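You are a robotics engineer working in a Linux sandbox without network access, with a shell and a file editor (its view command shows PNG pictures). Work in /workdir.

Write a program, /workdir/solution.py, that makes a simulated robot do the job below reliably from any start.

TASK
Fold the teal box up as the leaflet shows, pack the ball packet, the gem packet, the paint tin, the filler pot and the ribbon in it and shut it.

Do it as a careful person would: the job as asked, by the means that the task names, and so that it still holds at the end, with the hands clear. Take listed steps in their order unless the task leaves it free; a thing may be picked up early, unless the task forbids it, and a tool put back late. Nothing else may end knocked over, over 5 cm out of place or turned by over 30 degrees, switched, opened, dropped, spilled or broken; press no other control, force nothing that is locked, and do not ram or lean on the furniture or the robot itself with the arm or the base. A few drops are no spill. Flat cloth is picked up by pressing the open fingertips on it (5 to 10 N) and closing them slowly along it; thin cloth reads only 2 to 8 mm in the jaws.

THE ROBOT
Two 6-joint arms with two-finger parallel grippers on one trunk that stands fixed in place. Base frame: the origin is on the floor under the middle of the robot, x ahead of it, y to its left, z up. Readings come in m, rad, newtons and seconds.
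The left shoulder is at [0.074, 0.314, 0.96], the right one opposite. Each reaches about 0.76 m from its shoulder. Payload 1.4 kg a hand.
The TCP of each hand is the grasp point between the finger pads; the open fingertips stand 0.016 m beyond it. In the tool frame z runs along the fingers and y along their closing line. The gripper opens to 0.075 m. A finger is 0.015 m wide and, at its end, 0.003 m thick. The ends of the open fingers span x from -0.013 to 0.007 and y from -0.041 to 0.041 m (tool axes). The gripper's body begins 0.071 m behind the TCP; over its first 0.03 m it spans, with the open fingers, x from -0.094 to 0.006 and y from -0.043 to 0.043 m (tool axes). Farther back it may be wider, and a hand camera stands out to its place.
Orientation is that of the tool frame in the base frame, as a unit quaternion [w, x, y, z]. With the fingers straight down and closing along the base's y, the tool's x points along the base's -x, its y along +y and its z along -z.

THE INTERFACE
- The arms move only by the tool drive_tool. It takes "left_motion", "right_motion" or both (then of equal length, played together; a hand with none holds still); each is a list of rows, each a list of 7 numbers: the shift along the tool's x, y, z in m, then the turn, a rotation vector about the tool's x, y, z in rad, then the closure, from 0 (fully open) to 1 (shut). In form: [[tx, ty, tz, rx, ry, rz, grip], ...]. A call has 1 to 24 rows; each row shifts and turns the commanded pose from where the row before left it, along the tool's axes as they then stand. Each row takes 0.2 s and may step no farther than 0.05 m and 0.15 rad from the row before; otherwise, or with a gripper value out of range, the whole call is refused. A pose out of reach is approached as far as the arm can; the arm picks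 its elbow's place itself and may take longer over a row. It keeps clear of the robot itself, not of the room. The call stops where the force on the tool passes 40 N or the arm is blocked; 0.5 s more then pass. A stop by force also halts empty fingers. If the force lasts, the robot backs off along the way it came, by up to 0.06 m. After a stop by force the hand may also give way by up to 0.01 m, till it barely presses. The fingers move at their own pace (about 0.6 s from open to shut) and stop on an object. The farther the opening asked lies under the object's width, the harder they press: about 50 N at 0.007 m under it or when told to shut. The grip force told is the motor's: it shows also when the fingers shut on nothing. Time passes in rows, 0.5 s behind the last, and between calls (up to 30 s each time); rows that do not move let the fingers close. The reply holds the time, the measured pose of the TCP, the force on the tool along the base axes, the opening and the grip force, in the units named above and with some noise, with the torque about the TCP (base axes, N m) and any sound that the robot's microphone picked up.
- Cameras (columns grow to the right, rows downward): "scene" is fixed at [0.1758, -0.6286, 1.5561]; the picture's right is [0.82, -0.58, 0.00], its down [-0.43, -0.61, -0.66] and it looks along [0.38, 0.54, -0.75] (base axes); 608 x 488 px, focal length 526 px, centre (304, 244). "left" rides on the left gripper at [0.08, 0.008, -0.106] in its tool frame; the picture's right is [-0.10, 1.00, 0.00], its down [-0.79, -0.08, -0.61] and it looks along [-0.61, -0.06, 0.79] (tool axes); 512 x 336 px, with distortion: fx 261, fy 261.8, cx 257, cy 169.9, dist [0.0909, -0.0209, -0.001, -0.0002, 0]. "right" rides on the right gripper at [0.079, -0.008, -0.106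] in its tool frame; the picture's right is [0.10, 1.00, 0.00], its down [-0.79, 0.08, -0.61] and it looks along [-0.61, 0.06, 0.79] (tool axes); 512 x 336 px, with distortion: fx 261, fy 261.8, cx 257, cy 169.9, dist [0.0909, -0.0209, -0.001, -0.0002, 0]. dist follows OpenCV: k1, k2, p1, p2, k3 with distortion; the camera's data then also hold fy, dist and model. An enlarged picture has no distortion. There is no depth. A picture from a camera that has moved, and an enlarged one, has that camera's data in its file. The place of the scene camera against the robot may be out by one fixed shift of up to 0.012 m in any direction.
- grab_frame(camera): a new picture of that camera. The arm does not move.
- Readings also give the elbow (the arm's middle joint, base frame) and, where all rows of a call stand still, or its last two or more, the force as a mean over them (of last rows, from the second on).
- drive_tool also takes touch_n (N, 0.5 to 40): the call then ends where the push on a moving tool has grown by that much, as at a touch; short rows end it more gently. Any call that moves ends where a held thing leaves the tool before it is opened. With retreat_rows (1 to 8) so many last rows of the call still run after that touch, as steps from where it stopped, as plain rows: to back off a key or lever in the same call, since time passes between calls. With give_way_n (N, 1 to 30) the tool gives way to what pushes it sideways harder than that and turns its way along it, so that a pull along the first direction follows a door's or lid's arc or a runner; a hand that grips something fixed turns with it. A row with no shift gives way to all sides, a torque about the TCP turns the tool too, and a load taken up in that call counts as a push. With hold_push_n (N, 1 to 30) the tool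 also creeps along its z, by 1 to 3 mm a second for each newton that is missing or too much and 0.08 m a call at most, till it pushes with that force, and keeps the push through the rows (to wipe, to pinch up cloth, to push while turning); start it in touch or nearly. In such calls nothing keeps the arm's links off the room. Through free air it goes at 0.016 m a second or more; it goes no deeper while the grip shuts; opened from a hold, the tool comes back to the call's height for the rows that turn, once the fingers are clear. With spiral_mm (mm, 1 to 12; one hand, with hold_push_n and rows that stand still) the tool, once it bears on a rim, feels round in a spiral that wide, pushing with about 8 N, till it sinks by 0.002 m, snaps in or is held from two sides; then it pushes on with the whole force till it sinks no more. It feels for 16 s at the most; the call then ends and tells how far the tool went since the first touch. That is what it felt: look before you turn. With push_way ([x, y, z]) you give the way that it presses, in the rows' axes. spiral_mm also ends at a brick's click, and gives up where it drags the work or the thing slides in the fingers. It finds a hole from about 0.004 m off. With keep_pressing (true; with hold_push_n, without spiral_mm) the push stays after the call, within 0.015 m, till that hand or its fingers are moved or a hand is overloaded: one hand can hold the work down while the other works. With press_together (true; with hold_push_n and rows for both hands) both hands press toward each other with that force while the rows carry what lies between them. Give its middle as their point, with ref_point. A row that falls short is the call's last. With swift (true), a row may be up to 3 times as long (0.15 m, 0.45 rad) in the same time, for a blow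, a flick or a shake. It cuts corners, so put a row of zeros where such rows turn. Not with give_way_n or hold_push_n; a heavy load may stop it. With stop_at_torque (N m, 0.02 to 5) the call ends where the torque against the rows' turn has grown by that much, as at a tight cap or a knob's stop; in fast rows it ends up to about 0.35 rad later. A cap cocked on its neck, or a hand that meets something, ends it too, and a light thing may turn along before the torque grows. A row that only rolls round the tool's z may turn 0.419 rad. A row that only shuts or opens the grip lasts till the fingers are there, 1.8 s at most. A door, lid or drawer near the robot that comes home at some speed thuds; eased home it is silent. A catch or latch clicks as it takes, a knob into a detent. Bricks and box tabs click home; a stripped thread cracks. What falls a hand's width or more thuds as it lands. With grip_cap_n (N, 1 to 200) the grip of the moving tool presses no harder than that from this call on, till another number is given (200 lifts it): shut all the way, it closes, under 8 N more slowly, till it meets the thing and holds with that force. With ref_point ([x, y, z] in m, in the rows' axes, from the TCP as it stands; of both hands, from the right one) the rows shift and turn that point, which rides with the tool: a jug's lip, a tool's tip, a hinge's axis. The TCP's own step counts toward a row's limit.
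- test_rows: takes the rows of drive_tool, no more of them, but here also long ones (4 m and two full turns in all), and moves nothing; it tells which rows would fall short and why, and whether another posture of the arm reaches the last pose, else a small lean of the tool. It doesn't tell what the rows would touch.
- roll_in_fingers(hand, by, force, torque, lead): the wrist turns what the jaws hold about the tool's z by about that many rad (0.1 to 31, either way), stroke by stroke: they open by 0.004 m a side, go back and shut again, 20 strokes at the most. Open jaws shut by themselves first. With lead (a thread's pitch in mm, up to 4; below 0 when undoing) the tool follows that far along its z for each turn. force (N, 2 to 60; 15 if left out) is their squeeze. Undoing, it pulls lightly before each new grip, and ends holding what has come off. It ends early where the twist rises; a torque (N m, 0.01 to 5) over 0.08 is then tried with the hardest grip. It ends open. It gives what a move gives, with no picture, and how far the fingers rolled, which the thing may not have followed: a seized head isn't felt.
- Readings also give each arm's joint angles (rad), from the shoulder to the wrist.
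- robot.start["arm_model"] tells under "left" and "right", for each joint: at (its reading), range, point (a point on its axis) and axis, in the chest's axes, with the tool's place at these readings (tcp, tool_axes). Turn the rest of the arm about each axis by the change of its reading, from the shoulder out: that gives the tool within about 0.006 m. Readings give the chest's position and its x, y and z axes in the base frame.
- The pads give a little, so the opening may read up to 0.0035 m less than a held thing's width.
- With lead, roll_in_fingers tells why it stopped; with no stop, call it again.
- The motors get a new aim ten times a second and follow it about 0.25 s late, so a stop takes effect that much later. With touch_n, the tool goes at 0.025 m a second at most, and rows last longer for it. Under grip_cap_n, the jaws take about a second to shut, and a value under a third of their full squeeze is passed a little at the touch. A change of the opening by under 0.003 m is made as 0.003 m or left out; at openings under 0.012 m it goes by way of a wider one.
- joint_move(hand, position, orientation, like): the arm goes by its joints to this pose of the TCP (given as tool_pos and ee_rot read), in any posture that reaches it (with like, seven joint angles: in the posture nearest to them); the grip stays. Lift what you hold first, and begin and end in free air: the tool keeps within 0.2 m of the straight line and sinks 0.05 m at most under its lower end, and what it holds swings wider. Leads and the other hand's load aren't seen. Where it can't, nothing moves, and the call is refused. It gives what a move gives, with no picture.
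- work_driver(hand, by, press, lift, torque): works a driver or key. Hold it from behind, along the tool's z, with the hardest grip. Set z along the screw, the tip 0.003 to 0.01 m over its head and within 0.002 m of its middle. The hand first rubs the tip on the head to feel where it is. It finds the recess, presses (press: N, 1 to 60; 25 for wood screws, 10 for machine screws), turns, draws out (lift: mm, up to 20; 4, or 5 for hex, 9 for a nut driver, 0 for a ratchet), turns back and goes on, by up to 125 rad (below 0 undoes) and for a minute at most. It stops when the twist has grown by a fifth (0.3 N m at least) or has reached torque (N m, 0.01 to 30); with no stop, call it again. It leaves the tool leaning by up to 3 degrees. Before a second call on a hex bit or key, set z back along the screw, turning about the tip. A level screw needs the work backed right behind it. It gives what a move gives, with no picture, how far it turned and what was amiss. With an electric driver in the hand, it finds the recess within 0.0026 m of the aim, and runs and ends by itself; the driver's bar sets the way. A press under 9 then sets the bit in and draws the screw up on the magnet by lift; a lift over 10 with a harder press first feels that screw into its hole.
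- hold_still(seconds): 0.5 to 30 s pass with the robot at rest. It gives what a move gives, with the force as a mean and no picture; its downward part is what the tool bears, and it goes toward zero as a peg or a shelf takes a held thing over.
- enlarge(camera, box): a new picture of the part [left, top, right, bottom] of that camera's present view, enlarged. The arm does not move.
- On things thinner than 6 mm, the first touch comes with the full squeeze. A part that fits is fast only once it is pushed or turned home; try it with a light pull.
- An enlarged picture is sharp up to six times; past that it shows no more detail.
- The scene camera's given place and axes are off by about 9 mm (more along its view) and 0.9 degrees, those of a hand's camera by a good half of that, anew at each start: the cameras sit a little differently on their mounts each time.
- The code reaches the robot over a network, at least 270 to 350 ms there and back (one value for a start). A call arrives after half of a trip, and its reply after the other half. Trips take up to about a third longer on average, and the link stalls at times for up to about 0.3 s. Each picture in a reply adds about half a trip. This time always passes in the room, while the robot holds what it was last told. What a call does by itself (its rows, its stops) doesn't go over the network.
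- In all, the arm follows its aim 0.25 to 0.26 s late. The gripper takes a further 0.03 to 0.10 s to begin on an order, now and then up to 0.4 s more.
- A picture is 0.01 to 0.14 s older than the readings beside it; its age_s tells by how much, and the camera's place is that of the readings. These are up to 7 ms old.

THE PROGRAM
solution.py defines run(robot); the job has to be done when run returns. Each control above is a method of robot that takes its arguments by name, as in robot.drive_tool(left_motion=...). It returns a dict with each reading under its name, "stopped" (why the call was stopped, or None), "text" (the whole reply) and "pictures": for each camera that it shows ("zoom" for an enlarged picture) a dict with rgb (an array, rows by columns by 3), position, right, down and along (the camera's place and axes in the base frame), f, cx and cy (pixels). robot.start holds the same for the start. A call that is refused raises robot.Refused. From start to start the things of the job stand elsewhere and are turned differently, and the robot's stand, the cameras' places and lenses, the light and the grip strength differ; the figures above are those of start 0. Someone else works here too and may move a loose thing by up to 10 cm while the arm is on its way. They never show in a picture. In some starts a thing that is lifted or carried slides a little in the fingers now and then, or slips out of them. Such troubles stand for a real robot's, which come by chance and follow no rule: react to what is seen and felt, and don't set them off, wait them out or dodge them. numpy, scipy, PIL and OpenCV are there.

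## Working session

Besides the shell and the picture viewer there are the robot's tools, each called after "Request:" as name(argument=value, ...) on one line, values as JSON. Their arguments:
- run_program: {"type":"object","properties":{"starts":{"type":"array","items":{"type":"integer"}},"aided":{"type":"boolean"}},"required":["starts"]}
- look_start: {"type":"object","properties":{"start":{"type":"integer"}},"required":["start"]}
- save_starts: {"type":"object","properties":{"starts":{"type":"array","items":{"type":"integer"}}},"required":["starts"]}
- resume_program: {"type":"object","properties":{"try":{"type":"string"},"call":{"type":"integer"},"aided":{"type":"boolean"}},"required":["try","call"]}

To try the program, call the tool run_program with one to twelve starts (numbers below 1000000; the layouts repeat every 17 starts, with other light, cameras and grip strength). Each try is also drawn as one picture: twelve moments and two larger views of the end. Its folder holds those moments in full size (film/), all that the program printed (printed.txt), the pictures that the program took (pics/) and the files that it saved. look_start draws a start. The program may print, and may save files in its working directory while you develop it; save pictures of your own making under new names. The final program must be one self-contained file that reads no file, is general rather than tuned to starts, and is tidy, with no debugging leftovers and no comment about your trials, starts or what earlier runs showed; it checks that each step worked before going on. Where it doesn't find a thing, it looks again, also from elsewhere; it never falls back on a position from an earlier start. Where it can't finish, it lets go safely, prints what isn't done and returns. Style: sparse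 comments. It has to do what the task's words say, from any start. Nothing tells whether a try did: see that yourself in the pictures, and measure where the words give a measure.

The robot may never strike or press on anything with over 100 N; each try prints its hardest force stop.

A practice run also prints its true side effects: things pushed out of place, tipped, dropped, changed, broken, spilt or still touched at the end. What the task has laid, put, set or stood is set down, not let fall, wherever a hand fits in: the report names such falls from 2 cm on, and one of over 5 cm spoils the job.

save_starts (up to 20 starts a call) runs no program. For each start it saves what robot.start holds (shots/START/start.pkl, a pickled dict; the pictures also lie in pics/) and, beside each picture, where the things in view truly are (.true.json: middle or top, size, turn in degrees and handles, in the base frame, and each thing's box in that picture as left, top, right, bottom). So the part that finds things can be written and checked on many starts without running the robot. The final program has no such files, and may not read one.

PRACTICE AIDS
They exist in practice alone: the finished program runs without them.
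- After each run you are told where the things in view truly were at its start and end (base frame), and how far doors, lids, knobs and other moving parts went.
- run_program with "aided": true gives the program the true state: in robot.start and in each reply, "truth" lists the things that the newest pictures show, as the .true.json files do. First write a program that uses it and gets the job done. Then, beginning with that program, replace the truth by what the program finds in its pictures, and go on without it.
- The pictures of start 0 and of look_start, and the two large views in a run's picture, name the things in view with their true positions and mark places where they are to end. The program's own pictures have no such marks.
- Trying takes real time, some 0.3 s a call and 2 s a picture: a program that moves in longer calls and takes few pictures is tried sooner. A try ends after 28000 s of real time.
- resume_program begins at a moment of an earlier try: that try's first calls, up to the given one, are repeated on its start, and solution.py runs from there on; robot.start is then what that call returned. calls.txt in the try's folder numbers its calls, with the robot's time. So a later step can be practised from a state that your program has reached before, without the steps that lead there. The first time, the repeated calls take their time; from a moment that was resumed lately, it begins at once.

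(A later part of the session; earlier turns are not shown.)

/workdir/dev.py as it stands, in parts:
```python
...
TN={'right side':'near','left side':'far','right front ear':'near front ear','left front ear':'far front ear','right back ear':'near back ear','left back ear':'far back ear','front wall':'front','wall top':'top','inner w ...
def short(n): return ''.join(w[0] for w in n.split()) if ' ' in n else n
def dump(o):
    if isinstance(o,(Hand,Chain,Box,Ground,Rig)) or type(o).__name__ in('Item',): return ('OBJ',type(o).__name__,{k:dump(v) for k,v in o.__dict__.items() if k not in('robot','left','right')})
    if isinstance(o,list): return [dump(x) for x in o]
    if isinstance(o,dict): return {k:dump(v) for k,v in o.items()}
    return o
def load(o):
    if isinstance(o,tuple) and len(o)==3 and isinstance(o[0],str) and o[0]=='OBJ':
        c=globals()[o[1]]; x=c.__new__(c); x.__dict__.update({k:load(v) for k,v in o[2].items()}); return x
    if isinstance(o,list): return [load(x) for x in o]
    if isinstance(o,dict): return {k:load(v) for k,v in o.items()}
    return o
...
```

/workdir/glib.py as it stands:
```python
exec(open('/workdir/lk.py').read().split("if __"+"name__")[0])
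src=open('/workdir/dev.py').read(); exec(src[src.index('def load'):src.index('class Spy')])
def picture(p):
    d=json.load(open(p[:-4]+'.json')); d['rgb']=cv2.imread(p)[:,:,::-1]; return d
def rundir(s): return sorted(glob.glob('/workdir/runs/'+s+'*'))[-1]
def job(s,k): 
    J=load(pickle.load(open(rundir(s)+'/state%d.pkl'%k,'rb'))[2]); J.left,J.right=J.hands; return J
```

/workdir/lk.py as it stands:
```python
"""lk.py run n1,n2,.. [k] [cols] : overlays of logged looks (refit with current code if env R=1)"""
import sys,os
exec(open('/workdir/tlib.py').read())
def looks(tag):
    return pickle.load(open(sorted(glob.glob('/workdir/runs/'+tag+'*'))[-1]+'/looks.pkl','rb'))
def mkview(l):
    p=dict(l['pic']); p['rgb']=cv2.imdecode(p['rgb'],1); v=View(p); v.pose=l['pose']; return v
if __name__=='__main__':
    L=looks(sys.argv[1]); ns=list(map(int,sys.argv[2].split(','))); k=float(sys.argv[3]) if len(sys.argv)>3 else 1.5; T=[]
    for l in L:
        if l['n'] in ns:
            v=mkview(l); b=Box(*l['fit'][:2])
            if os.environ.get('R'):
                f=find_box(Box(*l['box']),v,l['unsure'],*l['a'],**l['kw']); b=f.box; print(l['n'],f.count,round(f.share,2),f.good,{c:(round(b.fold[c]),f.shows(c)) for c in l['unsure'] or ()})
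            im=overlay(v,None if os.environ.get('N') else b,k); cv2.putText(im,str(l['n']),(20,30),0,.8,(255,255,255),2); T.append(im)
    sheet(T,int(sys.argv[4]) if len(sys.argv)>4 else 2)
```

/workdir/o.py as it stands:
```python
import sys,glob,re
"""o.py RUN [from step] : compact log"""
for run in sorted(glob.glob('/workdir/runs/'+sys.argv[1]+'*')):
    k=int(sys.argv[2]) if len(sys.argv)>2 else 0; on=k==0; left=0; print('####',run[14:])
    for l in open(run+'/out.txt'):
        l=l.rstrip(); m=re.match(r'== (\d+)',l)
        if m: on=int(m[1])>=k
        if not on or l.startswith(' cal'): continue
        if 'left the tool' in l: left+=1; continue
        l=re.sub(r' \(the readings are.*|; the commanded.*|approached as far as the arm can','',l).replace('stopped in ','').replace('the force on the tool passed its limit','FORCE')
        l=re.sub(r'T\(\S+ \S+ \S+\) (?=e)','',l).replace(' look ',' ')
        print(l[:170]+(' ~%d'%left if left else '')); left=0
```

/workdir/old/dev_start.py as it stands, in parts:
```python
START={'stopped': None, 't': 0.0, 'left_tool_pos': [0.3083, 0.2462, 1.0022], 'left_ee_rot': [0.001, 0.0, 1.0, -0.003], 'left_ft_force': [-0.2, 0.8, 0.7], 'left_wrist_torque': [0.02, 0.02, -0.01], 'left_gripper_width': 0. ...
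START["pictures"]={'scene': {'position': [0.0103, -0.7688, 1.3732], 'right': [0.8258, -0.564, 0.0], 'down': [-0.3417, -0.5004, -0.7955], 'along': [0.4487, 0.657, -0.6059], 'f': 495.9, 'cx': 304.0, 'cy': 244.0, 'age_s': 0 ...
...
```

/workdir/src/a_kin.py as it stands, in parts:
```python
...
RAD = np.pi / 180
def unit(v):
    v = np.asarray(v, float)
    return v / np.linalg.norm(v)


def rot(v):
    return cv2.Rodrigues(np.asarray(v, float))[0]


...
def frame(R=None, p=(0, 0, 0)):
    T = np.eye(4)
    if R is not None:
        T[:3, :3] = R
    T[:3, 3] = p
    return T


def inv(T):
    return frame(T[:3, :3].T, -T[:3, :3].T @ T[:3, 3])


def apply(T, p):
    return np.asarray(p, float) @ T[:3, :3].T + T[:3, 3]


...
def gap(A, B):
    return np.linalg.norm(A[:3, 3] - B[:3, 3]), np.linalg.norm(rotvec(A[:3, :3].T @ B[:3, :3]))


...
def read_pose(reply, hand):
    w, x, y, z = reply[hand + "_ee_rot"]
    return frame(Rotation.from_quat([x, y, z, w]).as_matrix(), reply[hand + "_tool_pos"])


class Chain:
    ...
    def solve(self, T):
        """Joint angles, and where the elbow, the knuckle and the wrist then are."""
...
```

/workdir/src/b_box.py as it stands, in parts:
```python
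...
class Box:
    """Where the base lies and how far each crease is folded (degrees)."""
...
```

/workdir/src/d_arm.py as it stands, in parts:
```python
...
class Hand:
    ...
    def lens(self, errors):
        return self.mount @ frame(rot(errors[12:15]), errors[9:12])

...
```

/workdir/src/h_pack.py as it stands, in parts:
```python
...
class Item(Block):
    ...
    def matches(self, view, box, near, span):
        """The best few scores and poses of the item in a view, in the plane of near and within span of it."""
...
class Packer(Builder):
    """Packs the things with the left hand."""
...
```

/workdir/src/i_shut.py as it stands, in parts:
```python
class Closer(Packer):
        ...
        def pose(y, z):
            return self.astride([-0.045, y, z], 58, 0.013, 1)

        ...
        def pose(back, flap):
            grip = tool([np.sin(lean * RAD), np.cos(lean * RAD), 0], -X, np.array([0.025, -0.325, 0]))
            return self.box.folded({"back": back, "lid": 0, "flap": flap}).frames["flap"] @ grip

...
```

View /workdir/pics/t.png

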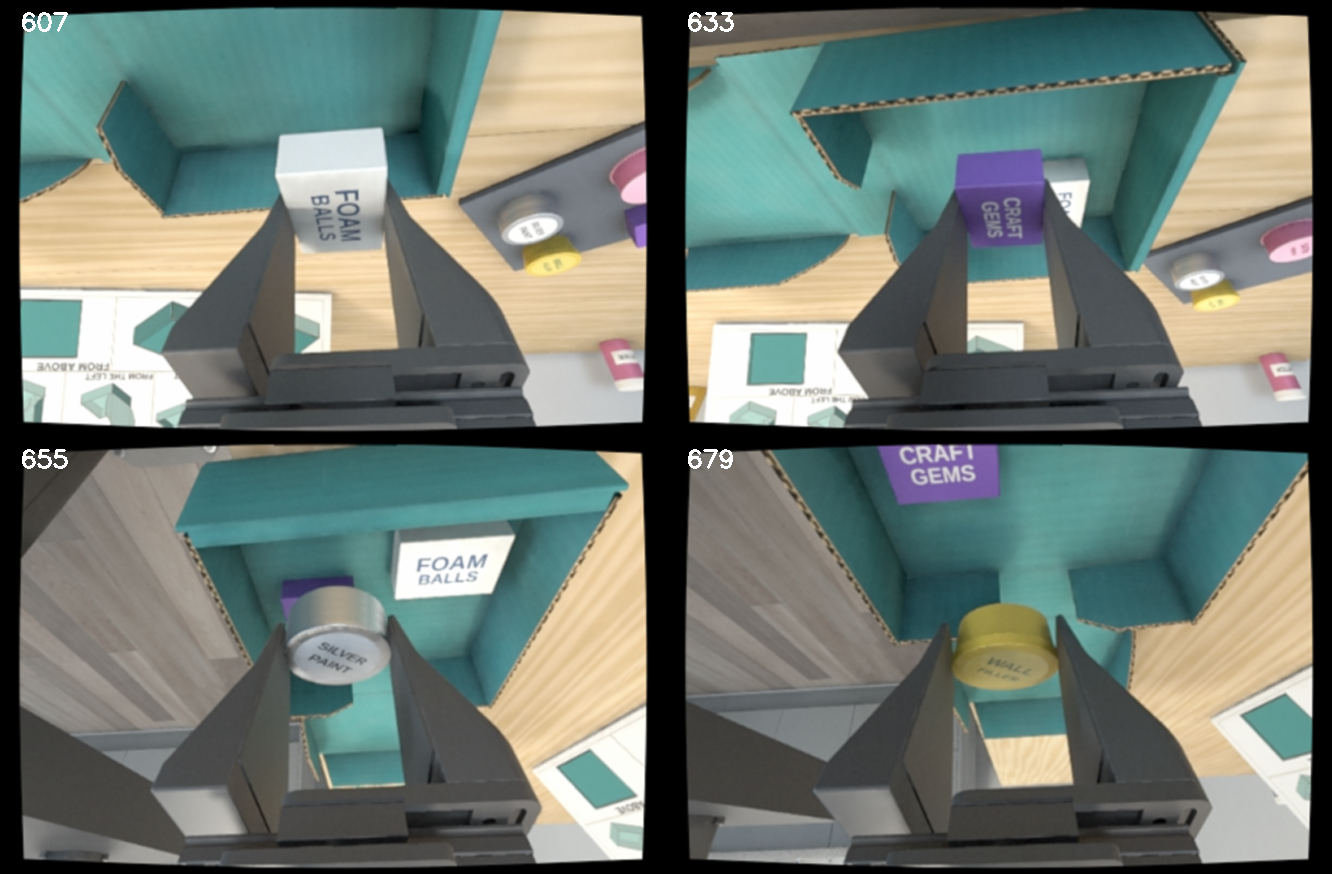

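```bash
cd /workdir && cat > /tmp/ih2.py <<'E'
exec(open('/workdir/glib.py').read())
def rel(T,name):
    b=T.get('teal box'); t=T.get(name)
    return rot(-Z*(b['yaw']-180)*RAD)@(np.array(t['centre'])-b['centre'])
D=[]
for run in sorted(glob.glob('/workdir/runs/07[45]*')):
    if not glob.glob(run+'/state9.pkl'): continue
    tag=run[14:]; J=job(tag,9); h=J.left; n0=pickle.load(open(run+'/state9.pkl','rb'))[0]
    calls=[c for c in pickle.load(open(run+'/calls.pkl','rb')) if c[0]>n0]; L=[l for l in looks(tag) if l['n']>n0 and l['cam']=='left']
    true=lambda r: h.true(h.chain.solve(read_pose(r,'left'))[0])
    done=set()
    for i,(n,name,kw,r) in enumerate(calls):
        if name=='hold_still' and calls[i-1][2].get('grip_cap_n')==9 and r['left_gripper_width']>.03:
            w=r['left_gripper_width']; item=min(J.items,key=lambda it:abs(it.size[1]-.0009-w))
            if item.name in done or w>.05: continue
            done.add(item.name)
            o=true(r); hold=inv(o)@frame(rot(Z*np.arctan2(o[1,0],o[0,0])),apply(o,Packer.PAD)-Z*item.size[2]/2)
            j=next((j for j in range(i+1,len(calls)) if calls[j][3].get('left_gripper_width',0)>w+.004),None)
            if j is None: continue
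            ll=[l for l in L if n<l['n']<calls[j][0]]; after=[l for l in L if l['n']>calls[j][0]]
            if not ll or not after or item.name not in after[0]['truth']: continue
            l=ll[-1]; v=mkview(l); box=Box(*l['fit'][:2]); place=true(calls[j-1][3]); hp=v.pose@inv(h.lens(h.errors))
            D.append((tag,item.name,hold,l,place,hp,rel(after[0]['T'],item.name),np.arctan2(-hold[0,2],-hold[2,2])/RAD))
pickle.dump(D,open('/tmp/ih.pkl','wb')); print(len(D))
E
python3 /tmp/ih2.py
cat > /tmp/ih3.py <<'E'
exec(open('/workdir/glib.py').read())
items={i.name:i for i in job('075_start20',9).items}
E=[]
for tag,name,hold,l,place,hp,t,tilt in pickle.load(open('/tmp/ih.pkl','rb')):
    item=items[name]; v=mkview(l); box=Box(*l['fit'][:2]); mid=Z*item.size[2]/2
    seat=lambda H: (apply(inv(box.pose)@place@H,mid)-t)[:2]*1e3
    near=hp@hold; ray=unit(apply(near,2*mid)-v.eye)
    ms=[(*item.matches(v,box,frame(None,d*ray)@near,0.016)[0],d) for d in np.arange(-.009,.0121,.003)]
    s,p,d=max(ms,key=lambda m:m[0]); s0,p0,_=ms[3]
    E.append([*seat(hold),*seat(inv(hp)@p0),*seat(inv(hp)@p)])
    if np.abs(E[-1]).max()>6 or s<.7: print(tag,name,'%.0f'%tilt,np.array(E[-1]).round(),'%.2f %.2f d%.0f'%(s0,s,d*1e3))
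E=np.array(E); print(len(E),np.sqrt((E**2).mean(0)),np.abs(E).max(0))
E
time python3 /tmp/ih3.py
```

```text
108
074_start18 ball packet 18 [ -2.  -0. -10.  -0.   2.  -1.] 0.52 0.55 d12
074_start18 gem packet 18 [-2.  0. -7. -0.  0. -4.] 0.50 0.55 d9
074_start18 paint tin 18 [ -1.  -2.  -2.  -3.  -1. -12.] 0.89 0.93 d9
074_start18 filler pot 18 [ 0.  1.  0.  5.  1. -9.] 0.91 0.95 d12
074_start19 ball packet 18 [  3.   1. -13.   1.  -6.   0.] 0.64 0.65 d9
074_start19 gem packet 18 [ -1.  -0. -17.   7.  -1.  -8.] 0.29 0.35 d12
074_start19 paint tin 18 [  2.  -2.   3.   0.   2. -12.] 0.73 0.79 d12
074_start19 filler pot 18 [ -1.   1.  -1.   1.  -2. -12.] 0.94 0.98 d12
074_start20 ball packet 18 [  2.  -1. -14.  -1.  -4.  -1.] 0.55 0.58 d12
074_start20 gem packet 18 [  2.  -1. -14.   7.  -5.  -6.] 0.49 0.57 d12
074_start20 paint tin 18 [  0.   1.   2.  -1.   3. -13.] 0.58 0.63 d12
074_start20 filler pot 18 [ 1. -1.  2.  1.  1. -9.] 0.91 0.93 d9
074_start20 ribbon 18 [ 0. -0.  0. -0. -2. -9.] 0.87 0.88 d9
074_start22 ball packet 18 [  5.  -4. -11.  -1.  -1.  -4.] 0.55 0.60 d12
074_start22 gem packet 18 [ -0.  -3. -11.  -9.  -1.  -8.] 0.41 0.46 d12
074_start22 paint tin 18 [ -0.   0.  -0.  -4.  -1. -11.] 0.88 0.93 d9
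074_start22 filler pot 18 [  0.   1.   0.   0.  -0. -10.] 0.97 0.99 d9
074_start22 ribbon 18 [  3.  -1. -13.  -2.  -3.  -2.] 0.76 0.85 d12
074_start23 ball packet 18 [  4.  -1. -12.  -2.  -4.  -2.] 0.71 0.74 d9
074_start23 gem packet 18 [ 1. -1. -5. -3.  7. -3.] 0.55 0.61 d12
074_start23 paint tin 25 [ 2.  2.  2. -0.  1. -9.] 0.89 0.95 d9
074_start23 filler pot 25 [ 0.  5.  0.  5.  0. -8.] 0.93 0.99 d12
074_start25 ball packet 18 [ -1.  -2. -10.  -0.   2.  -1.] 0.47 0.50 d12
074_start25 gem packet 18 [-2. -4. -0. -6. -9. -7.] 0.46 0.53 d12
074_start25 paint tin 26 [ -0.  -3.   2.  -1.   1. -12.] 0.91 0.97 d12
074_start25 filler pot 25 [-1.  1.  1.  9.  1. -3.] 0.92 0.97 d12
074_start25 ribbon 18 [ 0. -3. -7. -2.  4. -2.] 0.85 0.92 d12
074_start26 gem packet 31 [256. 205. 257. 200. 262. 181.] 0.63 0.67 d12
074_start26 paint tin 18 [ -2.  -1.  -2.  -3.   4. -10.] 0.68 0.74 d12
074_start26 filler pot 18 [-1.  5. -1.  8. -0. -4.] 0.90 0.98 d12
074_start26 ribbon 18 [ 0.  2. -1.  6.  2. -5.] 0.96 0.99 d12
074_start28 ball packet 18 [  2.  -0. -14.  -2.  -4.  -2.] 0.65 0.68 d12
074_start28 gem packet 18 [  4.   1. -12.   4. -10.   4.] 0.53 0.56 d3
074_start28 paint tin 18 [  0.   1.   0.  -5.   0. -13.] 0.84 0.87 d9
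074_start28 filler pot 18 [  0.   5.  -2.   1.  -1. -13.] 0.94 0.96 d12
074_start28 ribbon 18 [ 2.  2. -0.  2.  2. -8.] 0.82 0.83 d9
074_start29 ball packet 18 [  1.  -1. -15.  -1.  -4.  -1.] 0.69 0.70 d12
074_start29 gem packet 18 [  1.  -1.  -4. -10.   7.  -5.] 0.42 0.48 d12
074_start29 paint tin 25 [ -1.   0.   0. -11.   1. -24.] 0.97 0.99 d12
074_start29 filler pot 25 [-0.  6.  1. 12. -1.  2.] 0.70 0.71 d12
074_start31 ball packet 18 [  1.  -1. -15.  -2.  -8.  -3.] 0.53 0.53 d9
074_start31 gem packet 18 [  1.  -0.  -7. -11.   3.  -9.] 0.42 0.48 d12
074_start31 paint tin 18 [  2.   0.   1.  -2.   1. -11.] 0.73 0.76 d12
074_start31 filler pot 18 [  1.   2.   1.   1.   1. -12.] 0.94 0.96 d12
074_start33 ball packet 18 [  1.   2. -15.   1.  -5.   1.] 0.51 0.57 d12
074_start33 gem packet 18 [-2.  0. -1. -3. 11. -2.] 0.44 0.51 d12
074_start33 paint tin 18 [  1.   2.  -1.  -3.  -1. -13.] 0.93 0.97 d12
075_start17 ball packet 18 [ 2. -1. -6.  1.  5. -0.] 0.51 0.53 d12
075_start17 gem packet 18 [-3. -1. -9. -2. -1. -3.] 0.53 0.57 d9
075_start17 filler pot 25 [ 2. 11.  4. 16.  4.  4.] 0.88 0.96 d12
075_start17 ribbon 19 [ -0.   1. -10.   1.  -1.   2.] 0.71 0.76 d12
075_start20 ball packet 18 [ 2. -2. -2. -2.  4. -3.] 0.56 0.56 d6
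075_start20 gem packet 18 [  2.  -2. -14.   6.  -5.  -6.] 0.52 0.56 d12
075_start20 paint tin 18 [  1.  -0.   3.  -2.   3. -14.] 0.55 0.62 d12
075_start20 filler pot 18 [ -0.  -1.   1.   1.   0. -13.] 0.89 0.92 d12
075_start20 ribbon 18 [  0.  -0.   1.  -1.  -2. -14.] 0.84 0.88 d12
075_start21 ball packet 18 [  4.  -1. -12.  -2.  -7.  -2.] 0.44 0.47 d6
075_start21 gem packet 18 [  1.  -1. -15.   8. -18.   8.] 0.36 0.37 d-3
075_start21 paint tin 25 [ -0.  -0.  -1.  -5.  -2. -15.] 0.97 1.00 d12
075_start22 ball packet 18 [  3.  -1. -13.   0.  -3.  -0.] 0.56 0.62 d12
075_start22 gem packet 18 [  1.  -1.  -9. -10.  -1.  -6.] 0.39 0.45 d12
075_start22 paint tin 18 [  1.   1.   1.  -5.   0. -16.] 0.94 0.98 d12
075_start22 filler pot 18 [ 0.  1.  0.  2.  0. -8.] 0.98 0.99 d9
075_start22 ribbon 18 [ 2.  1.  2. -0. -1. -8.] 0.97 0.97 d9
075_start23 ball packet 18 [  4.  -2. -11.  -2.  -2.  -2.] 0.73 0.78 d12
075_start23 gem packet 18 [-1. -3.  1. -4. 13. -4.] 0.56 0.61 d12
075_start23 paint tin 18 [  0.   1.   2.  -3.   2. -15.] 0.81 0.86 d12
075_start23 filler pot 25 [ 1.  4.  1.  4.  2. -9.] 0.94 0.98 d12
075_start23 ribbon 18 [ 0. -0.  1.  0. -1. -8.] 0.94 0.98 d9
075_start24 ball packet 18 [  1.  -2. -15.  -3.  -8.  -3.] 0.65 0.69 d9
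075_start24 gem packet 18 [-3.  0. -6. 10. -2. -7.] 0.40 0.43 d9
075_start24 paint tin 18 [ 1.  1. -2.  7. -2. -1.] 0.63 0.67 d9
075_start24 filler pot 18 [ 0.  5. -1.  5. -1. -9.] 0.91 0.96 d12
075_start24 ribbon 18 [-0.  0. -2.  3.  1. -9.] 0.92 0.96 d12
075_start27 ball packet 18 [ -1.   1. -16.   1.  -8.   1.] 0.67 0.71 d9
075_start27 gem packet 18 [-4.  1. -1. -1. 10. -0.] 0.51 0.56 d12
075_start27 paint tin 18 [  0.   2.  -1.   1.  -1. -11.] 0.79 0.89 d12
075_start27 filler pot 18 [-1.  2. -1.  8. -1. -5.] 0.93 0.96 d12
075_start27 ribbon 18 [-0. -2.  1.  0. -3. -7.] 0.91 0.94 d9
075_start30 ball packet 18 [  4.  -1. -12.  -2.  -5.  -2.] 0.57 0.62 d9
075_start30 gem packet 18 [ 1.  1. -1. -7. 11. -6.] 0.43 0.49 d12
075_start30 paint tin 18 [ 1.  4. -0.  8. -2. -2.] 0.89 0.95 d12
075_start30 filler pot 18 [ 2.  6.  1. 10.  0. -2.] 0.95 0.99 d12
075_start30 ribbon 18 [ 0. -1.  2.  6. -0. -4.] 0.95 0.96 d12
075_start34 ball packet 18 [ 0. -3. -6. -2.  4. -3.] 0.55 0.57 d9
075_start34 gem packet 18 [-4. -1. -7. -3.  5. -3.] 0.55 0.61 d12
075_start34 paint tin 18 [ -2.   2.  -1.   1.  -1. -11.] 0.93 0.97 d12
075_start34 filler pot 24 [-2. 12. -1.  6. -2. -8.] 0.94 0.99 d12
075_start34 ribbon 18 [374. 367. 367. 368. 379. 368.] 0.91 0.95 d12
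075_start43 gem packet 31 [-11.  -3.  -6.   0.   9.   3.] 0.51 0.56 d9
075_start43 paint tin 18 [ 1.  1.  2.  4.  1. -7.] 0.86 0.93 d12
075_start43 filler pot 18 [ 1.  4.  2.  7.  2. -6.] 0.96 1.00 d12
075_start43 ribbon 18 [ 1.  5.  3.  9.  3. -3.] 0.97 1.00 d12
075_start48 ball packet 18 [  2.  -4. -14.  -3.  -4.  -3.] 0.56 0.66 d12
075_start48 gem packet 18 [ 0. -2. -2. -5. 11. -5.] 0.49 0.58 d12
075_start48 paint tin 18 [  1.   1.   2.  -3.   3. -16.] 0.42 0.48 d12
075_start48 filler pot 18 [  1.   0.   2.  -1.   3. -12.] 0.91 0.94 d9
075_start48 ribbon 18 [  1.  -0.   2.  -0.  -0. -12.] 0.80 0.88 d12
108 [43.6 40.5 43.6 40.6 44.5 40.3] [373.8 367.  366.8 368.  378.7 368.3]
real	3m22.970s
user	4m30.331s
sys	0m0.657s
```

```bash
cd /workdir && cat > /tmp/rl.py <<'E'
exec(open('/workdir/glib.py').read())
src=open('/workdir/dev.py').read(); exec(src[src.index('TN='):src.index('def short')])
from collections import defaultdict
G=defaultdict(list)
for run in sorted(sum((glob.glob('/workdir/runs/'+p+'*') for p in sys.argv[1].split(',')),[])):
    tag=run[14:]; calls=pickle.load(open(run+'/calls.pkl','rb')); L=looks(tag)
    for i,(n,name,kw,r) in enumerate(calls):
        if kw.get('grip_cap_n')==8 and 'right_motion' in kw and calls[i-1][2].get('grip_cap_n')!=8:
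            j=next((j for j in range(i,min(i+14,len(calls))) if calls[j][1]=='hold_still'),None)
            if j is None: continue
            a=[l for l in L if l['n']<n][-1]; b=[l for l in L if l['n']>n]
            if not b or not b[0]['unsure']: continue
            c=list(b[0]['unsure'])[-1]; ok=next((l for l in b if l['fit'][4]),b[0])
            s=' '.join('%.1f/%.0f'%(calls[k][3]['right_gripper_width']*1e3,calls[k][3]['right_gripper_force']) for k in range(i,j))
            p0,p1=[read_pose(calls[k][3],'right') for k in (j-2,j-1)]
            G[c].append('%s #%d x%.0f %.0f->%.0f lean%.0f  %s'%(tag[1:3]+'_'+tag[9:],n,a['fit'][0][0,3]*1e3,a['fit'][1][c],ok['fit'][1][c],gap(p0,p1)[1]/RAD,s))
for c in sys.argv[2:]:
    print(c,len(G[c])); print('\n'.join(G[c]))
E
python3 /tmp/rl.py 074,075 far near
```

```text
far 35
74_17 #119 x401 1->4 lean38  51.1/5 50.0/14 49.7/20 45.0/0
74_17 #137 x396 4->21 lean38  50.0/9 49.7/20 48.2/13
74_18 #46 x398 -0->15 lean40  51.5/19 51.5/21 49.5/10
74_19 #117 x402 0->15 lean38  50.6/8 49.1/13 48.6/22 47.3/14
74_20 #42 x431 0->17 lean39  50.0/5 47.9/10 47.6/24 46.9/20
74_22 #46 x369 -0->17 lean40  51.3/6 50.5/17 48.7/15
74_23 #45 x380 -0->18 lean37  54.2/22 53.6/18 51.2/5
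74_25 #115 x408 0->14 lean38  51.2/8 50.8/23 47.7/6
74_26 #113 x401 0->19 lean39  51.8/12 51.8/22 48.8/6
74_28 #46 x357 0->17 lean39  52.9/12 52.9/24 49.6/5
74_29 #110 x403 1->5 lean38  51.5/11 49.3/11 49.3/23 43.6/0
74_29 #128 x398 5->23 lean39  49.3/17 49.3/24 46.1/11
74_31 #46 x400 -0->3 lean39  50.0/10 49.6/24 45.2/0
74_31 #61 x392 3->21 lean39  52.0/5 50.0/11 50.0/24 49.2/20
74_33 #129 x402 1->4 lean38  51.7/6 49.9/12 49.9/20 45.1/0
74_33 #147 x397 4->21 lean38  50.8/10 49.9/15 48.8/10
75_17 #119 x418 1->18 lean39  51.1/9 50.0/15 47.9/5
75_20 #42 x431 0->18 lean39  49.7/2 48.3/15 48.3/14
75_21 #46 x396 -0->19 lean39  52.6/11 52.6/23 48.6/8
75_22 #46 x368 -0->17 lean39  52.2/12 51.9/24 49.0/6
75_23 #46 x381 -0->18 lean37  54.4/6 53.6/18 51.4/6
75_24 #46 x399 0->17 lean38  53.3/21 53.3/21 50.0/4
75_27 #46 x375 0->10 lean39  53.4/7 53.0/22 49.0/0
75_27 #61 x370 10->25 lean39  51.2/5 49.8/15 48.6/8
75_30 #131 x404 1->3 lean38  51.7/5 49.6/12 49.3/23 44.9/0
75_30 #149 x398 3->21 lean38  51.0/12 49.8/16 48.7/10
75_32 #46 x352 -0->1 lean37  51.5/6 50.2/16 47.3/0
75_32 #63 x341 1->3 lean38  50.7/8 49.7/15 46.3/0
75_32 #80 x329 3->4 lean38  53.8/4 50.7/4 49.9/16 46.0/0
75_32 #98 x319 4->4 lean37  56.7/5 54.1/1 52.0/11 52.0/21 47.3/0
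75_32 #117 x308 4->21 lean38  51.2/10 51.2/21 48.4/6
75_34 #117 x414 1->18 lean38  52.1/7 51.8/15 49.8/5
75_43 #115 x404 1->5 lean38  50.3/8 49.2/17 44.8/0
75_43 #132 x395 5->23 lean39  50.0/10 49.6/22 47.7/11
75_48 #45 x400 -0->19 lean39  51.7/11 50.4/15 49.5/10
near 23
74_17 #47 x505 -0->13 lean35  54.7/7 51.8/7 50.0/11 50.0/20 49.7/18
74_18 #98 x403 2->16 lean38  55.4/8 51.9/3 49.0/6 48.6/21 48.3/18
74_19 #46 x449 0->19 lean37  53.9/11 53.5/23 50.6/7
74_20 #94 x404 1->20 lean38  56.7/5 53.9/6 53.6/24 50.4/5
74_22 #116 x398 1->20 lean39  60.3/5 57.4/6 54.2/5 52.8/16 51.0/5
74_23 #97 x400 1->18 lean37  54.4/7 54.0/23 51.6/7
74_25 #47 x455 -0->19 lean38  50.0/6 49.3/17 48.5/12
74_26 #46 x479 -0->18 lean38  49.8/6 49.5/22 48.2/14
74_28 #93 x362 1->19 lean38  54.0/12 53.3/19 51.1/4
74_29 #44 x499 -0->14 lean32  49.7/10 49.7/24 48.2/15
74_31 #120 x401 2->19 lean39  56.4/6 53.6/7 50.4/8 49.6/18 47.2/8
74_33 #44 x488 0->17 lean37  52.2/10 51.7/18 49.9/8
75_17 #46 x505 -0->14 lean35  56.5/5 53.6/6 50.4/3 49.3/15 48.2/10
75_20 #91 x404 1->19 lean39  53.6/5 51.4/6 51.1/24 48.3/11
75_21 #95 x402 1->17 lean39  57.0/5 53.8/5 51.9/13 51.9/23 48.9/6
75_22 #93 x398 1->19 lean39  60.3/5 57.1/4 53.9/6 52.5/16 50.8/6
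75_23 #95 x400 1->20 lean37  54.0/7 53.2/17 51.6/7
75_24 #95 x401 1->20 lean38  57.3/6 54.0/6 51.4/7 50.7/16 48.8/14
75_27 #110 x399 1->18 lean39  52.9/7 52.5/21 50.0/6
75_30 #45 x457 0->18 lean36  55.0/5 52.9/11 51.7/16 50.2/7
75_34 #47 x505 -0->14 lean35  56.8/5 53.8/6 50.7/5 49.3/13 49.3/20 47.0/11
75_43 #46 x477 0->17 lean38  53.6/6 50.7/6 50.0/16 48.8/10
75_48 #126 x402 2->20 lean39  49.9/9 49.6/24 48.1/22
```

```bash
cd /workdir; python3 /tmp/rl.py 075 "far wing" "near wing" flap | cut -c1-90
```

```text
far wing 15
75_17 #439 x421 1->12 lean39  45.7/11 45.4/20 42.1/3
75_20 #456 x380 0->19 lean39  47.3/7 43.4/2 43.0/24 41.3/13
75_21 #389 x373 -0->18 lean40  47.6/6 45.2/12 45.1/23 41.9/4
75_22 #392 x388 -0->19 lean39  49.6/6 45.8/1 44.1/15 42.3/3
75_23 #384 x392 -0->19 lean39  46.4/12 45.2/15 43.2/4
75_24 #399 x388 -0->10 lean40  48.1/7 45.1/6 44.4/16 40.7/0
75_24 #425 x390 11->28 lean39  44.8/5 44.4/22 41.1/4
75_27 #420 x386 0->10 lean39  49.8/6 47.9/12 47.6/22 42.8/0
75_27 #446 x387 10->20 lean38  46.9/6 46.1/17 42.8/0
75_30 #485 x390 -0->12 lean39  46.6/7 46.4/22 42.0/0
75_34 #415 x418 0->10 lean39  45.9/9 45.6/21 40.9/0
75_34 #438 x418 11->23 lean39  45.6/10 45.4/18 41.4/0
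75_43 #410 x388 0->17 lean39  44.8/20 44.4/22 41.4/5
75_48 #419 x365 -0->10 lean39  46.8/6 45.7/18 42.1/0
75_48 #439 x367 11->20 lean39  46.4/6 44.7/14 41.3/0
near wing 11
75_17 #499 x420 -0->16 lean39  45.7/10 45.7/20 42.8/6
75_20 #513 x382 1->19 lean39  52.8/6 50.4/8 47.3/6 46.5/17 44.4/6
75_21 #449 x377 0->17 lean39  46.9/9 46.8/23 43.5/4
75_22 #449 x392 1->15 lean39  53.1/7 49.9/6 47.3/8 47.0/23 43.8/5
75_23 #441 x395 1->21 lean38  46.4/6 46.2/22 43.6/6
75_24 #482 x391 0->19 lean38  48.1/11 47.7/21 44.8/5
75_27 #501 x387 1->16 lean40  50.3/6 46.9/3 42.8/0 41.8/17 41.3/15
75_30 #561 x389 1->17 lean38  49.1/6 45.6/3 44.9/17 43.0/5
75_34 #491 x418 0->19 lean38  46.2/10 45.9/20 43.1/5
75_43 #467 x390 1->21 lean39  46.2/6 45.9/21 43.3/6
75_48 #491 x367 1->18 lean39  52.9/6 49.6/4 46.2/4 45.0/17 43.0/5
flap 11
75_17 #553 x423 0->19 lean38  50.4/8 48.2/9 45.7/9 43.6/9 43.2/20 41.8/12
75_20 #570 x381 0->18 lean39  46.5/6 43.7/9 42.7/18 41.6/11
75_21 #504 x379 0->18 lean38  49.6/8 47.0/9 44.4/8 43.4/17 41.9/8
75_22 #505 x392 -0->18 lean40  50.2/9 47.6/9 45.2/9 44.1/17 42.3/7
75_23 #504 x393 0->18 lean36  49.6/6 47.2/9 44.8/10 42.2/8 40.8/13 40.2/17 40.0/16
75_24 #537 x392 0->19 lean38  50.0/8 47.7/9 45.1/8 43.7/14 42.2/7
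75_27 #559 x384 0->18 lean37  50.3/8 47.9/9 45.6/10 43.3/11 42.8/22 41.7/14
75_30 #615 x389 0->18 lean38  50.0/8 47.5/9 44.9/9 42.8/11 41.8/16 41.6/15
75_34 #545 x421 0->19 lean38  50.4/7 47.9/8 45.4/8 44.0/14 42.6/6
75_43 #524 x389 0->18 lean38  50.0/8 47.7/9 45.1/9 43.7/13 42.9/22 41.1/11
75_48 #548 x365 0->19 lean39  50.3/9 47.7/9 44.9/7 42.1/8 41.7/24 41.5/23
```

```bash
cd /workdir && python3 o.py 075_start30 1 | sed -n 1,32p | cut -c1-130;  python3 o.py 075_start48 1 | sed -n 1,24p | cut -c1-130
```

```text
#### 075_start30
== 1 the side walls #36 t=87
 #55 r n94 1.00 e(-9 -2 -0.6 z1.6) near 18/18
A pinch is broken off: the card isn't in the fingers
 #70 r n78 0.99 e(-7 -1 -0.8 z1.4) near 34/34
 #91 r n91 1.00 e(-9 -2 -0.2 z1.7) near 70/69 ~1
  ! #102 row 12 (right hand): FORCE at 40 N
A pinch is broken off: row 12 (right hand): FORCE at 40 N
 #108 r n103 0.94 e(-9 -2 -1.0 z1.4) near 73/73
 #141 r n118 1.00 e(-8 -1 -1.3 z1.3) far 3/4
 #158 r n84 1.00 e(-9 -0 -1.1 z1.2) far 21/21
A pinch is broken off: the card isn't in the fingers
 #174 r n82 1.00 e(-8 -2 -0.5 z1.7) far 37/36
 #194 r n70 0.97 e(-12 1 -1.3 z0.1) far 73/82
 #228 r n113 1.00 e(-8 -2 -0.6 z1.7) far 82/82
== 2 gauging the left arm #228 t=452
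 #245 l n138 0.97 BAD e(-7 -7 -0.1 z0.2)
== 3 the ears #252 t=517
  #258 pinned [-52.4 180.6   3.7] T(0.410 -0.170 0) near 72 far 82
 #271 r n121 0.94 e(-12 -2 -0.8 z1.7) far 82/82 fbe 89/87
 #285 r n170 0.92 e(-11 -1 -1.2 z0.5) near 73/73 nbe 88/88
 #299 r n104 0.97 e(-12 1 -0.7 z3.2) far 82/83 ffe 78/77
  #309 pinned [ 57.1 181.1   1.9] T(0.410 -0.171 0) near 73 nbe 88 ffe 77 fbe 87
 #322 r n161 0.97 e(-12 -2 -0.6 z3.0) near 73/71 nfe 77/77
== 4 the front wall #324 t=705
 #351 r n128 0.98 UNSHOWN e(-7 -4 -0.6 z-0.4) front 46/46 top 9/6 far 81/77
 #354 r n123 0.94 UNSHOWN e(-8 -3 -0.2 z1.3) front 46/46 top 8/6
 #356 r n133 0.93 UNSHOWN e(-9 -4 -0.3 z1.5) front 41/46 top 4/6
 #358 r n149 0.90 e(-8 -4 -0.7 z1.7) front 46/46 top 4/6 far 82/77
== 5 the wall's top #358 t=783
  #367 top 20 60 -0.0013 T(0.409 -0.173 -1) front 28 top 72 inner 3 near 73 nfe 76 nbe 88 far 77 ffe 77 fbe 87
 #373 r n96 0.95 e(-10 -2 -0.3 z0.8) front 41/42 top 52/51
#### 075_start48
== 1 the side walls #36 t=82
 #54 r n95 0.98 e(1 -2 -0.1 z1.1) far 19/19
A pinch is broken off: the card isn't in the fingers
 #70 r n85 0.97 e(0 -4 0.5 z1.4) far 33/32
 #92 r n129 0.98 e(1 -3 0.3 z1.6) far 84/84 ~1
  ! #114 row 2 (right hand): FORCE at 40 N
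A pinch is broken off: row 2 (right hand): FORCE at 40 N
 #120 r n123 0.99 e(3 -2 -0.1 z0.3) near 2/1
 #135 r n98 1.00 e(2 -1 0.3 z0.5) near 20/19
 #152 r n96 1.00 e(2 -2 0.6 z0.7) near 77/77
== 2 gauging the left arm #154 t=290
 #171 l n132 0.96 BAD e(2 -9 1.1 z0.9)
== 3 the ears #178 t=353
  #185 pinned [-54.1 177.9   4.8] T(0.388 -0.243 -1) near 77 far 84
 #198 r n125 0.94 e(-4 -3 -0.0 z2.2) far 84/84 fbe 89/87
 #212 r n174 0.92 e(-1 -1 0.0 z0.6) near 77/77 nbe 88/88
 #226 r n104 0.96 e(-2 -0 0.2 z2.1) far 84/85 ffe 78/77
  #236 pinned [ 57.3 179.9   2.6] T(0.384 -0.245 -2) near 77 nbe 88 ffe 77 fbe 87
 #249 r n170 0.96 e(-1 -2 0.3 z2.6) near 76/75 nfe 77/77
== 4 the front wall #251 t=532
 #294 r n128 0.98 UNSHOWN e(2 -2 -0.1 z-0.2) front 49/50 top 12/? far 84/79
 #296 r n110 0.90 UNSHOWN e(1 -3 0.2 z1.3) front 50/50 top 9/8
 #298 r n124 0.97 e(0 -3 0.3 z1.3) front 49/50 top 9/8
```

```bash
cd /workdir && grep -h " prop " runs/07[45]*/out.txt | sed -E 's/T\([^)]*\)//; s/(nbe|fbe|top|inner|front|near|far|nfe|ffe) [0-9]+ ?//g' | tr '\n' ';' | cut -c1-1800; echo; cat > /tmp/tt.py <<'E'
import sys,glob,pickle
run=sorted(glob.glob('/workdir/runs/'+sys.argv[1]+'*'))[-1]; a,b=int(sys.argv[2]),int(sys.argv[3]); last=None
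for n,name,kw,r in pickle.load(open(run+'/calls.pkl','rb')):
    t={x['name']:x for x in r.get('truth',[])}
    v=[round(t['teal box '+k]['now']) if 'teal box '+k in t else None for k in sys.argv[4:]]
    if a<=n<=b and v!=last and 't' in r: print(n,'t%.0f'%r['t'],v,end='; '); last=v
E
grep -n "Trouble\|^== 10" runs/075_start27/out.txt; grep -o "TN=.*" dev.py | cut -c200-600
```

```text
  #818 prop  flap 64 nw 86;  #735 prop  flap 60 nw 92;  #777 prop  flap 62 nw 85;  #760 prop  flap 61 nw 94;  #705 prop  flap 62 nw 81;  #766 prop  flap 61 nw 93;  #806 prop  flap 62 nw 91;  #764 prop  flap 62 nw 91;  #728 prop  flap 61 nw 93;  #755 prop  flap 62 nw 92;  #786 prop  flap 62 nw 93;  #799 prop  flap 55 ;  #857 prop  ;  #926 prop  ;  #984 prop  ;  #1055 prop  ;  #801 prop  flap 61 nw 90;  #702 prop  flap 61 nw 92;  #698 prop  flap 60 nw 94;  #702 prop  flap 62 nw 92 fw 92;  #755 prop  ;  #781 prop  flap 61 nw 93;  #932 prop  ;  #972 prop  ;  #1013 prop  ;  #815 prop  flap 62 nw 93;  #732 prop  flap 62 nw 93;  #748 prop  flap 61 nw 90;

86:== 10 shutting the lid #742 t=1556
115:Trouble with shutting the lid: the flap doesn't go in
123:Trouble with shutting the lid: the card isn't in the fingers
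130:Trouble with shutting the lid: the wings don't go in
136:Trouble with shutting the lid: the wings don't go in
142:Trouble with shutting the lid: the wings don't go in
l top':'top','inner wall':'inner','back wall':'back','lid':'lid','lid flap':'flap','right lid wing':'near wing','left lid wing':'far wing'}
```

```bash
cd /workdir && python3 /tmp/tt.py 075_start27 742 1100 "back wall" lid "lid flap" | cut -c1-2600; echo; for s in 20 21 24 43; do sed -n '/^== 10/,$p' runs/075_start$s/out.txt | grep -m3 look | sed -E 's/T\([^)]*\) e\([^)]*\)//' | cut -c1-90; done
```

```text
743 t1563 [None, -1, 68]; 744 t1567 [1, -1, 68]; 745 t1572 [1, None, None]; 757 t1591 [1, -1, 68]; 759 t1599 [None, None, 68]; 760 t1602 [None, None, None]; 769 t1617 [None, -1, 68]; 776 t1629 [None, 9, 64]; 777 t1635 [None, 9, 63]; 778 t1639 [None, 0, 61]; 779 t1640 [None, -1, 61]; 787 t1665 [None, 8, 61]; 788 t1668 [None, 60, 61]; 789 t1669 [None, 61, 61]; 790 t1671 [None, 61, 66]; 791 t1672 [None, 62, 69]; 792 t1673 [None, 62, 72]; 793 t1674 [None, 68, 82]; 795 t1676 [None, 69, 81]; 796 t1677 [None, 70, 97]; 797 t1678 [None, 70, 99]; 798 t1679 [None, 71, 99]; 799 t1681 [None, 71, 104]; 800 t1682 [None, 72, 104]; 801 t1683 [None, 73, 105]; 802 t1684 [None, 74, 107]; 804 t1686 [None, 75, 110]; 805 t1687 [None, 79, 114]; 806 t1688 [None, 78, 114]; 808 t1691 [None, 79, 114]; 810 t1693 [None, 79, 113]; 811 t1694 [None, 75, 111]; 812 t1696 [None, 70, 85]; 813 t1697 [None, 68, 74]; 814 t1698 [None, 67, 72]; 815 t1699 [None, 67, 76]; 816 t1700 [None, 68, 77]; 817 t1701 [None, 69, 78]; 818 t1702 [None, 70, 96]; 819 t1703 [None, 70, 97]; 820 t1704 [None, 71, 98]; 821 t1706 [None, 73, 111]; 823 t1708 [None, 73, 114]; 824 t1709 [None, 74, 116]; 825 t1710 [None, 75, 116]; 826 t1711 [None, 75, 117]; 827 t1712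 [None, 77, 115]; 830 t1716 [None, 78, 114]; 831 t1717 [None, 79, 114]; 833 t1719 [None, 76, 109]; 834 t1721 [None, 70, 88]; 835 t1722 [None, 69, 77]; 836 t1723 [None, 67, 72]; 837 t1724 [None, 66, 77]; 838 t1725 [None, 67, 77]; 839 t1726 [None, 69, 77]; 840 t1727 [None, 71, 97]; 841 t1728 [None, 72, 99]; 842 t1729 [None, 71, 99]; 843 t1731 [None, 71, 121]; 845 t1733 [None, 72, 121]; 846 t1734 [None, 73, 120]; 849 t1738 [None, 75, 118]; 850 t1739 [None, 76, 116]; 852 t1741 [None, 77, 116]; 853 t1742 [None, 78, 115]; 855 t1745 [None, 76, 112]; 856 t1746 [None, 70, 83]; 857 t1751 [None, None, 71]; 858 t1756 [None, None, None]; 860 t1762 [None, None, 71]; 861 t1768 [47, 45, 71]; 865 t1785 [None, 45, 71]; 866 t1788 [47, 45, None]; 868 t1790 [20, 78, None]; 869 t1791 [12, 86, None]; 870 t1792 [12, 85, None]; 873 t1796 [12, 84, None]; 876 t1800 [26, None, None]; 878 t1807 [26, 45, 71]; 885 t1832 [None, None, 71]; 886 t1835 [None, None, None]; 895 t1850 [None, 45, 71]; 896 t1854 [None, None, 71]; 905 t1882 [None, 45, 71]; 910 t1893 [None, None, None]; 913 t1903 [None, 45, 71]; 914 t1908 [28, 45, 71]; 923 t1942 [None, None, 71]; 924 t1945 [None, None, None]; 933 t1958 [None, 45, 71]; 937 t1967 [None, 63, 71]; 938 t1968 [None, 62, 71]; 940 t1974 [None, 47, 71]; 941 t1979 [None, None, None]; 943 t1986 [None, None, 71]; 944 t1991 [25, 43, 71]; 946 t2000 [None, 43, 71]; 94

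 look #801 r n141 0.89  back 26/? lid 7/-0 flap 60/61
 look #849 r n203 0.87 UNSHOWN  back 90/88 lid 90/94 flap 91/86
 look #849 r n167 0.83  lid 92/94 flap 89/86
 look #702 r n123 0.93  back 21/? lid -1/? flap 64/61
 look #750 r n171 0.83  back 89/88 lid 91/92 flap 57/88
 look #750 r n168 0.82  lid 92/92
 look #753 r n93 0.72 UNSHOWN  back 25/? lid 7/-0 flap 44/61
 look #755 r n400 0.92  back 22/? lid 1/? flap 61/?
 look #802 r n171 0.84  back 89/88 lid 91/92 flap 56/88
 look #732 r n133 0.94  back 19/? lid 2/-1 flap 66/62
 look #779 r n186 0.95  back 89/88 lid 91/94 flap 56/86
 look #779 r n185 0.97  lid 91/94
```

```bash
cd /workdir && for s in 20 21 22 23 24 27 30 43 48; do echo -n "$s: "; grep -E " lag " runs/075_start$s/out.txt | awk '{printf "%.1f ", $3*1000}'; echo; done;  for s in 20 21 22 23 24 30 43 48; do tail -1 runs/075_start$s/out.txt | cut -c1-200; done
```

```text
20: -1.8 -0.9 -0.8 -1.1 1.3 -0.9 
21: -4.5 0.7 -1.9 0.7 2.3 5.4 
22: -0.6 -0.1 -1.4 -0.2 6.1 8.9 
23: 0.4 -0.9 -4.2 -1.3 1.5 4.6 
24: 0.0 -0.2 -1.7 2.1 2.5 4.9 
27: -0.3 3.7 6.3 8.6 39.6 39.4 40.6 
30: 0.0 1.1 -0.3 -0.3 3.6 2.2 
43: -0.8 -3.5 0.6 0.3 -0.1 0.7 
48: 0.0 -2.0 -1.9 0.8 5.9 8.7 
== end #854 t=1841 T(0.365 -0.190 -1) top 80 back 88 lid 94 near 90 nbe 90 nw 89 far 91 fbe 90 fw 90
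== end #752 t=1638 T(0.380 -0.053 4) back 88 nbe 90 fbe 90
== end #747 t=1587 T(0.380 -0.043 2) back 88 nbe 90 fbe 90
== end #750 t=1583 T(0.418 -0.032 2) back 88 nbe 90
== end #804 t=1751 T(0.387 -0.032 3) back 88 nbe 89 fbe 90
== end #865 t=1830 T(0.398 -0.034 2) back 88 nbe 90
== end #781 t=1639 T(0.381 -0.035 -1) back 88 nbe 90 fbe 90
== end #798 t=1629 T(0.365 -0.109 0) back 88 lid 91 near 90 nbe 90 nw 88 fbe 89 fw 89
```

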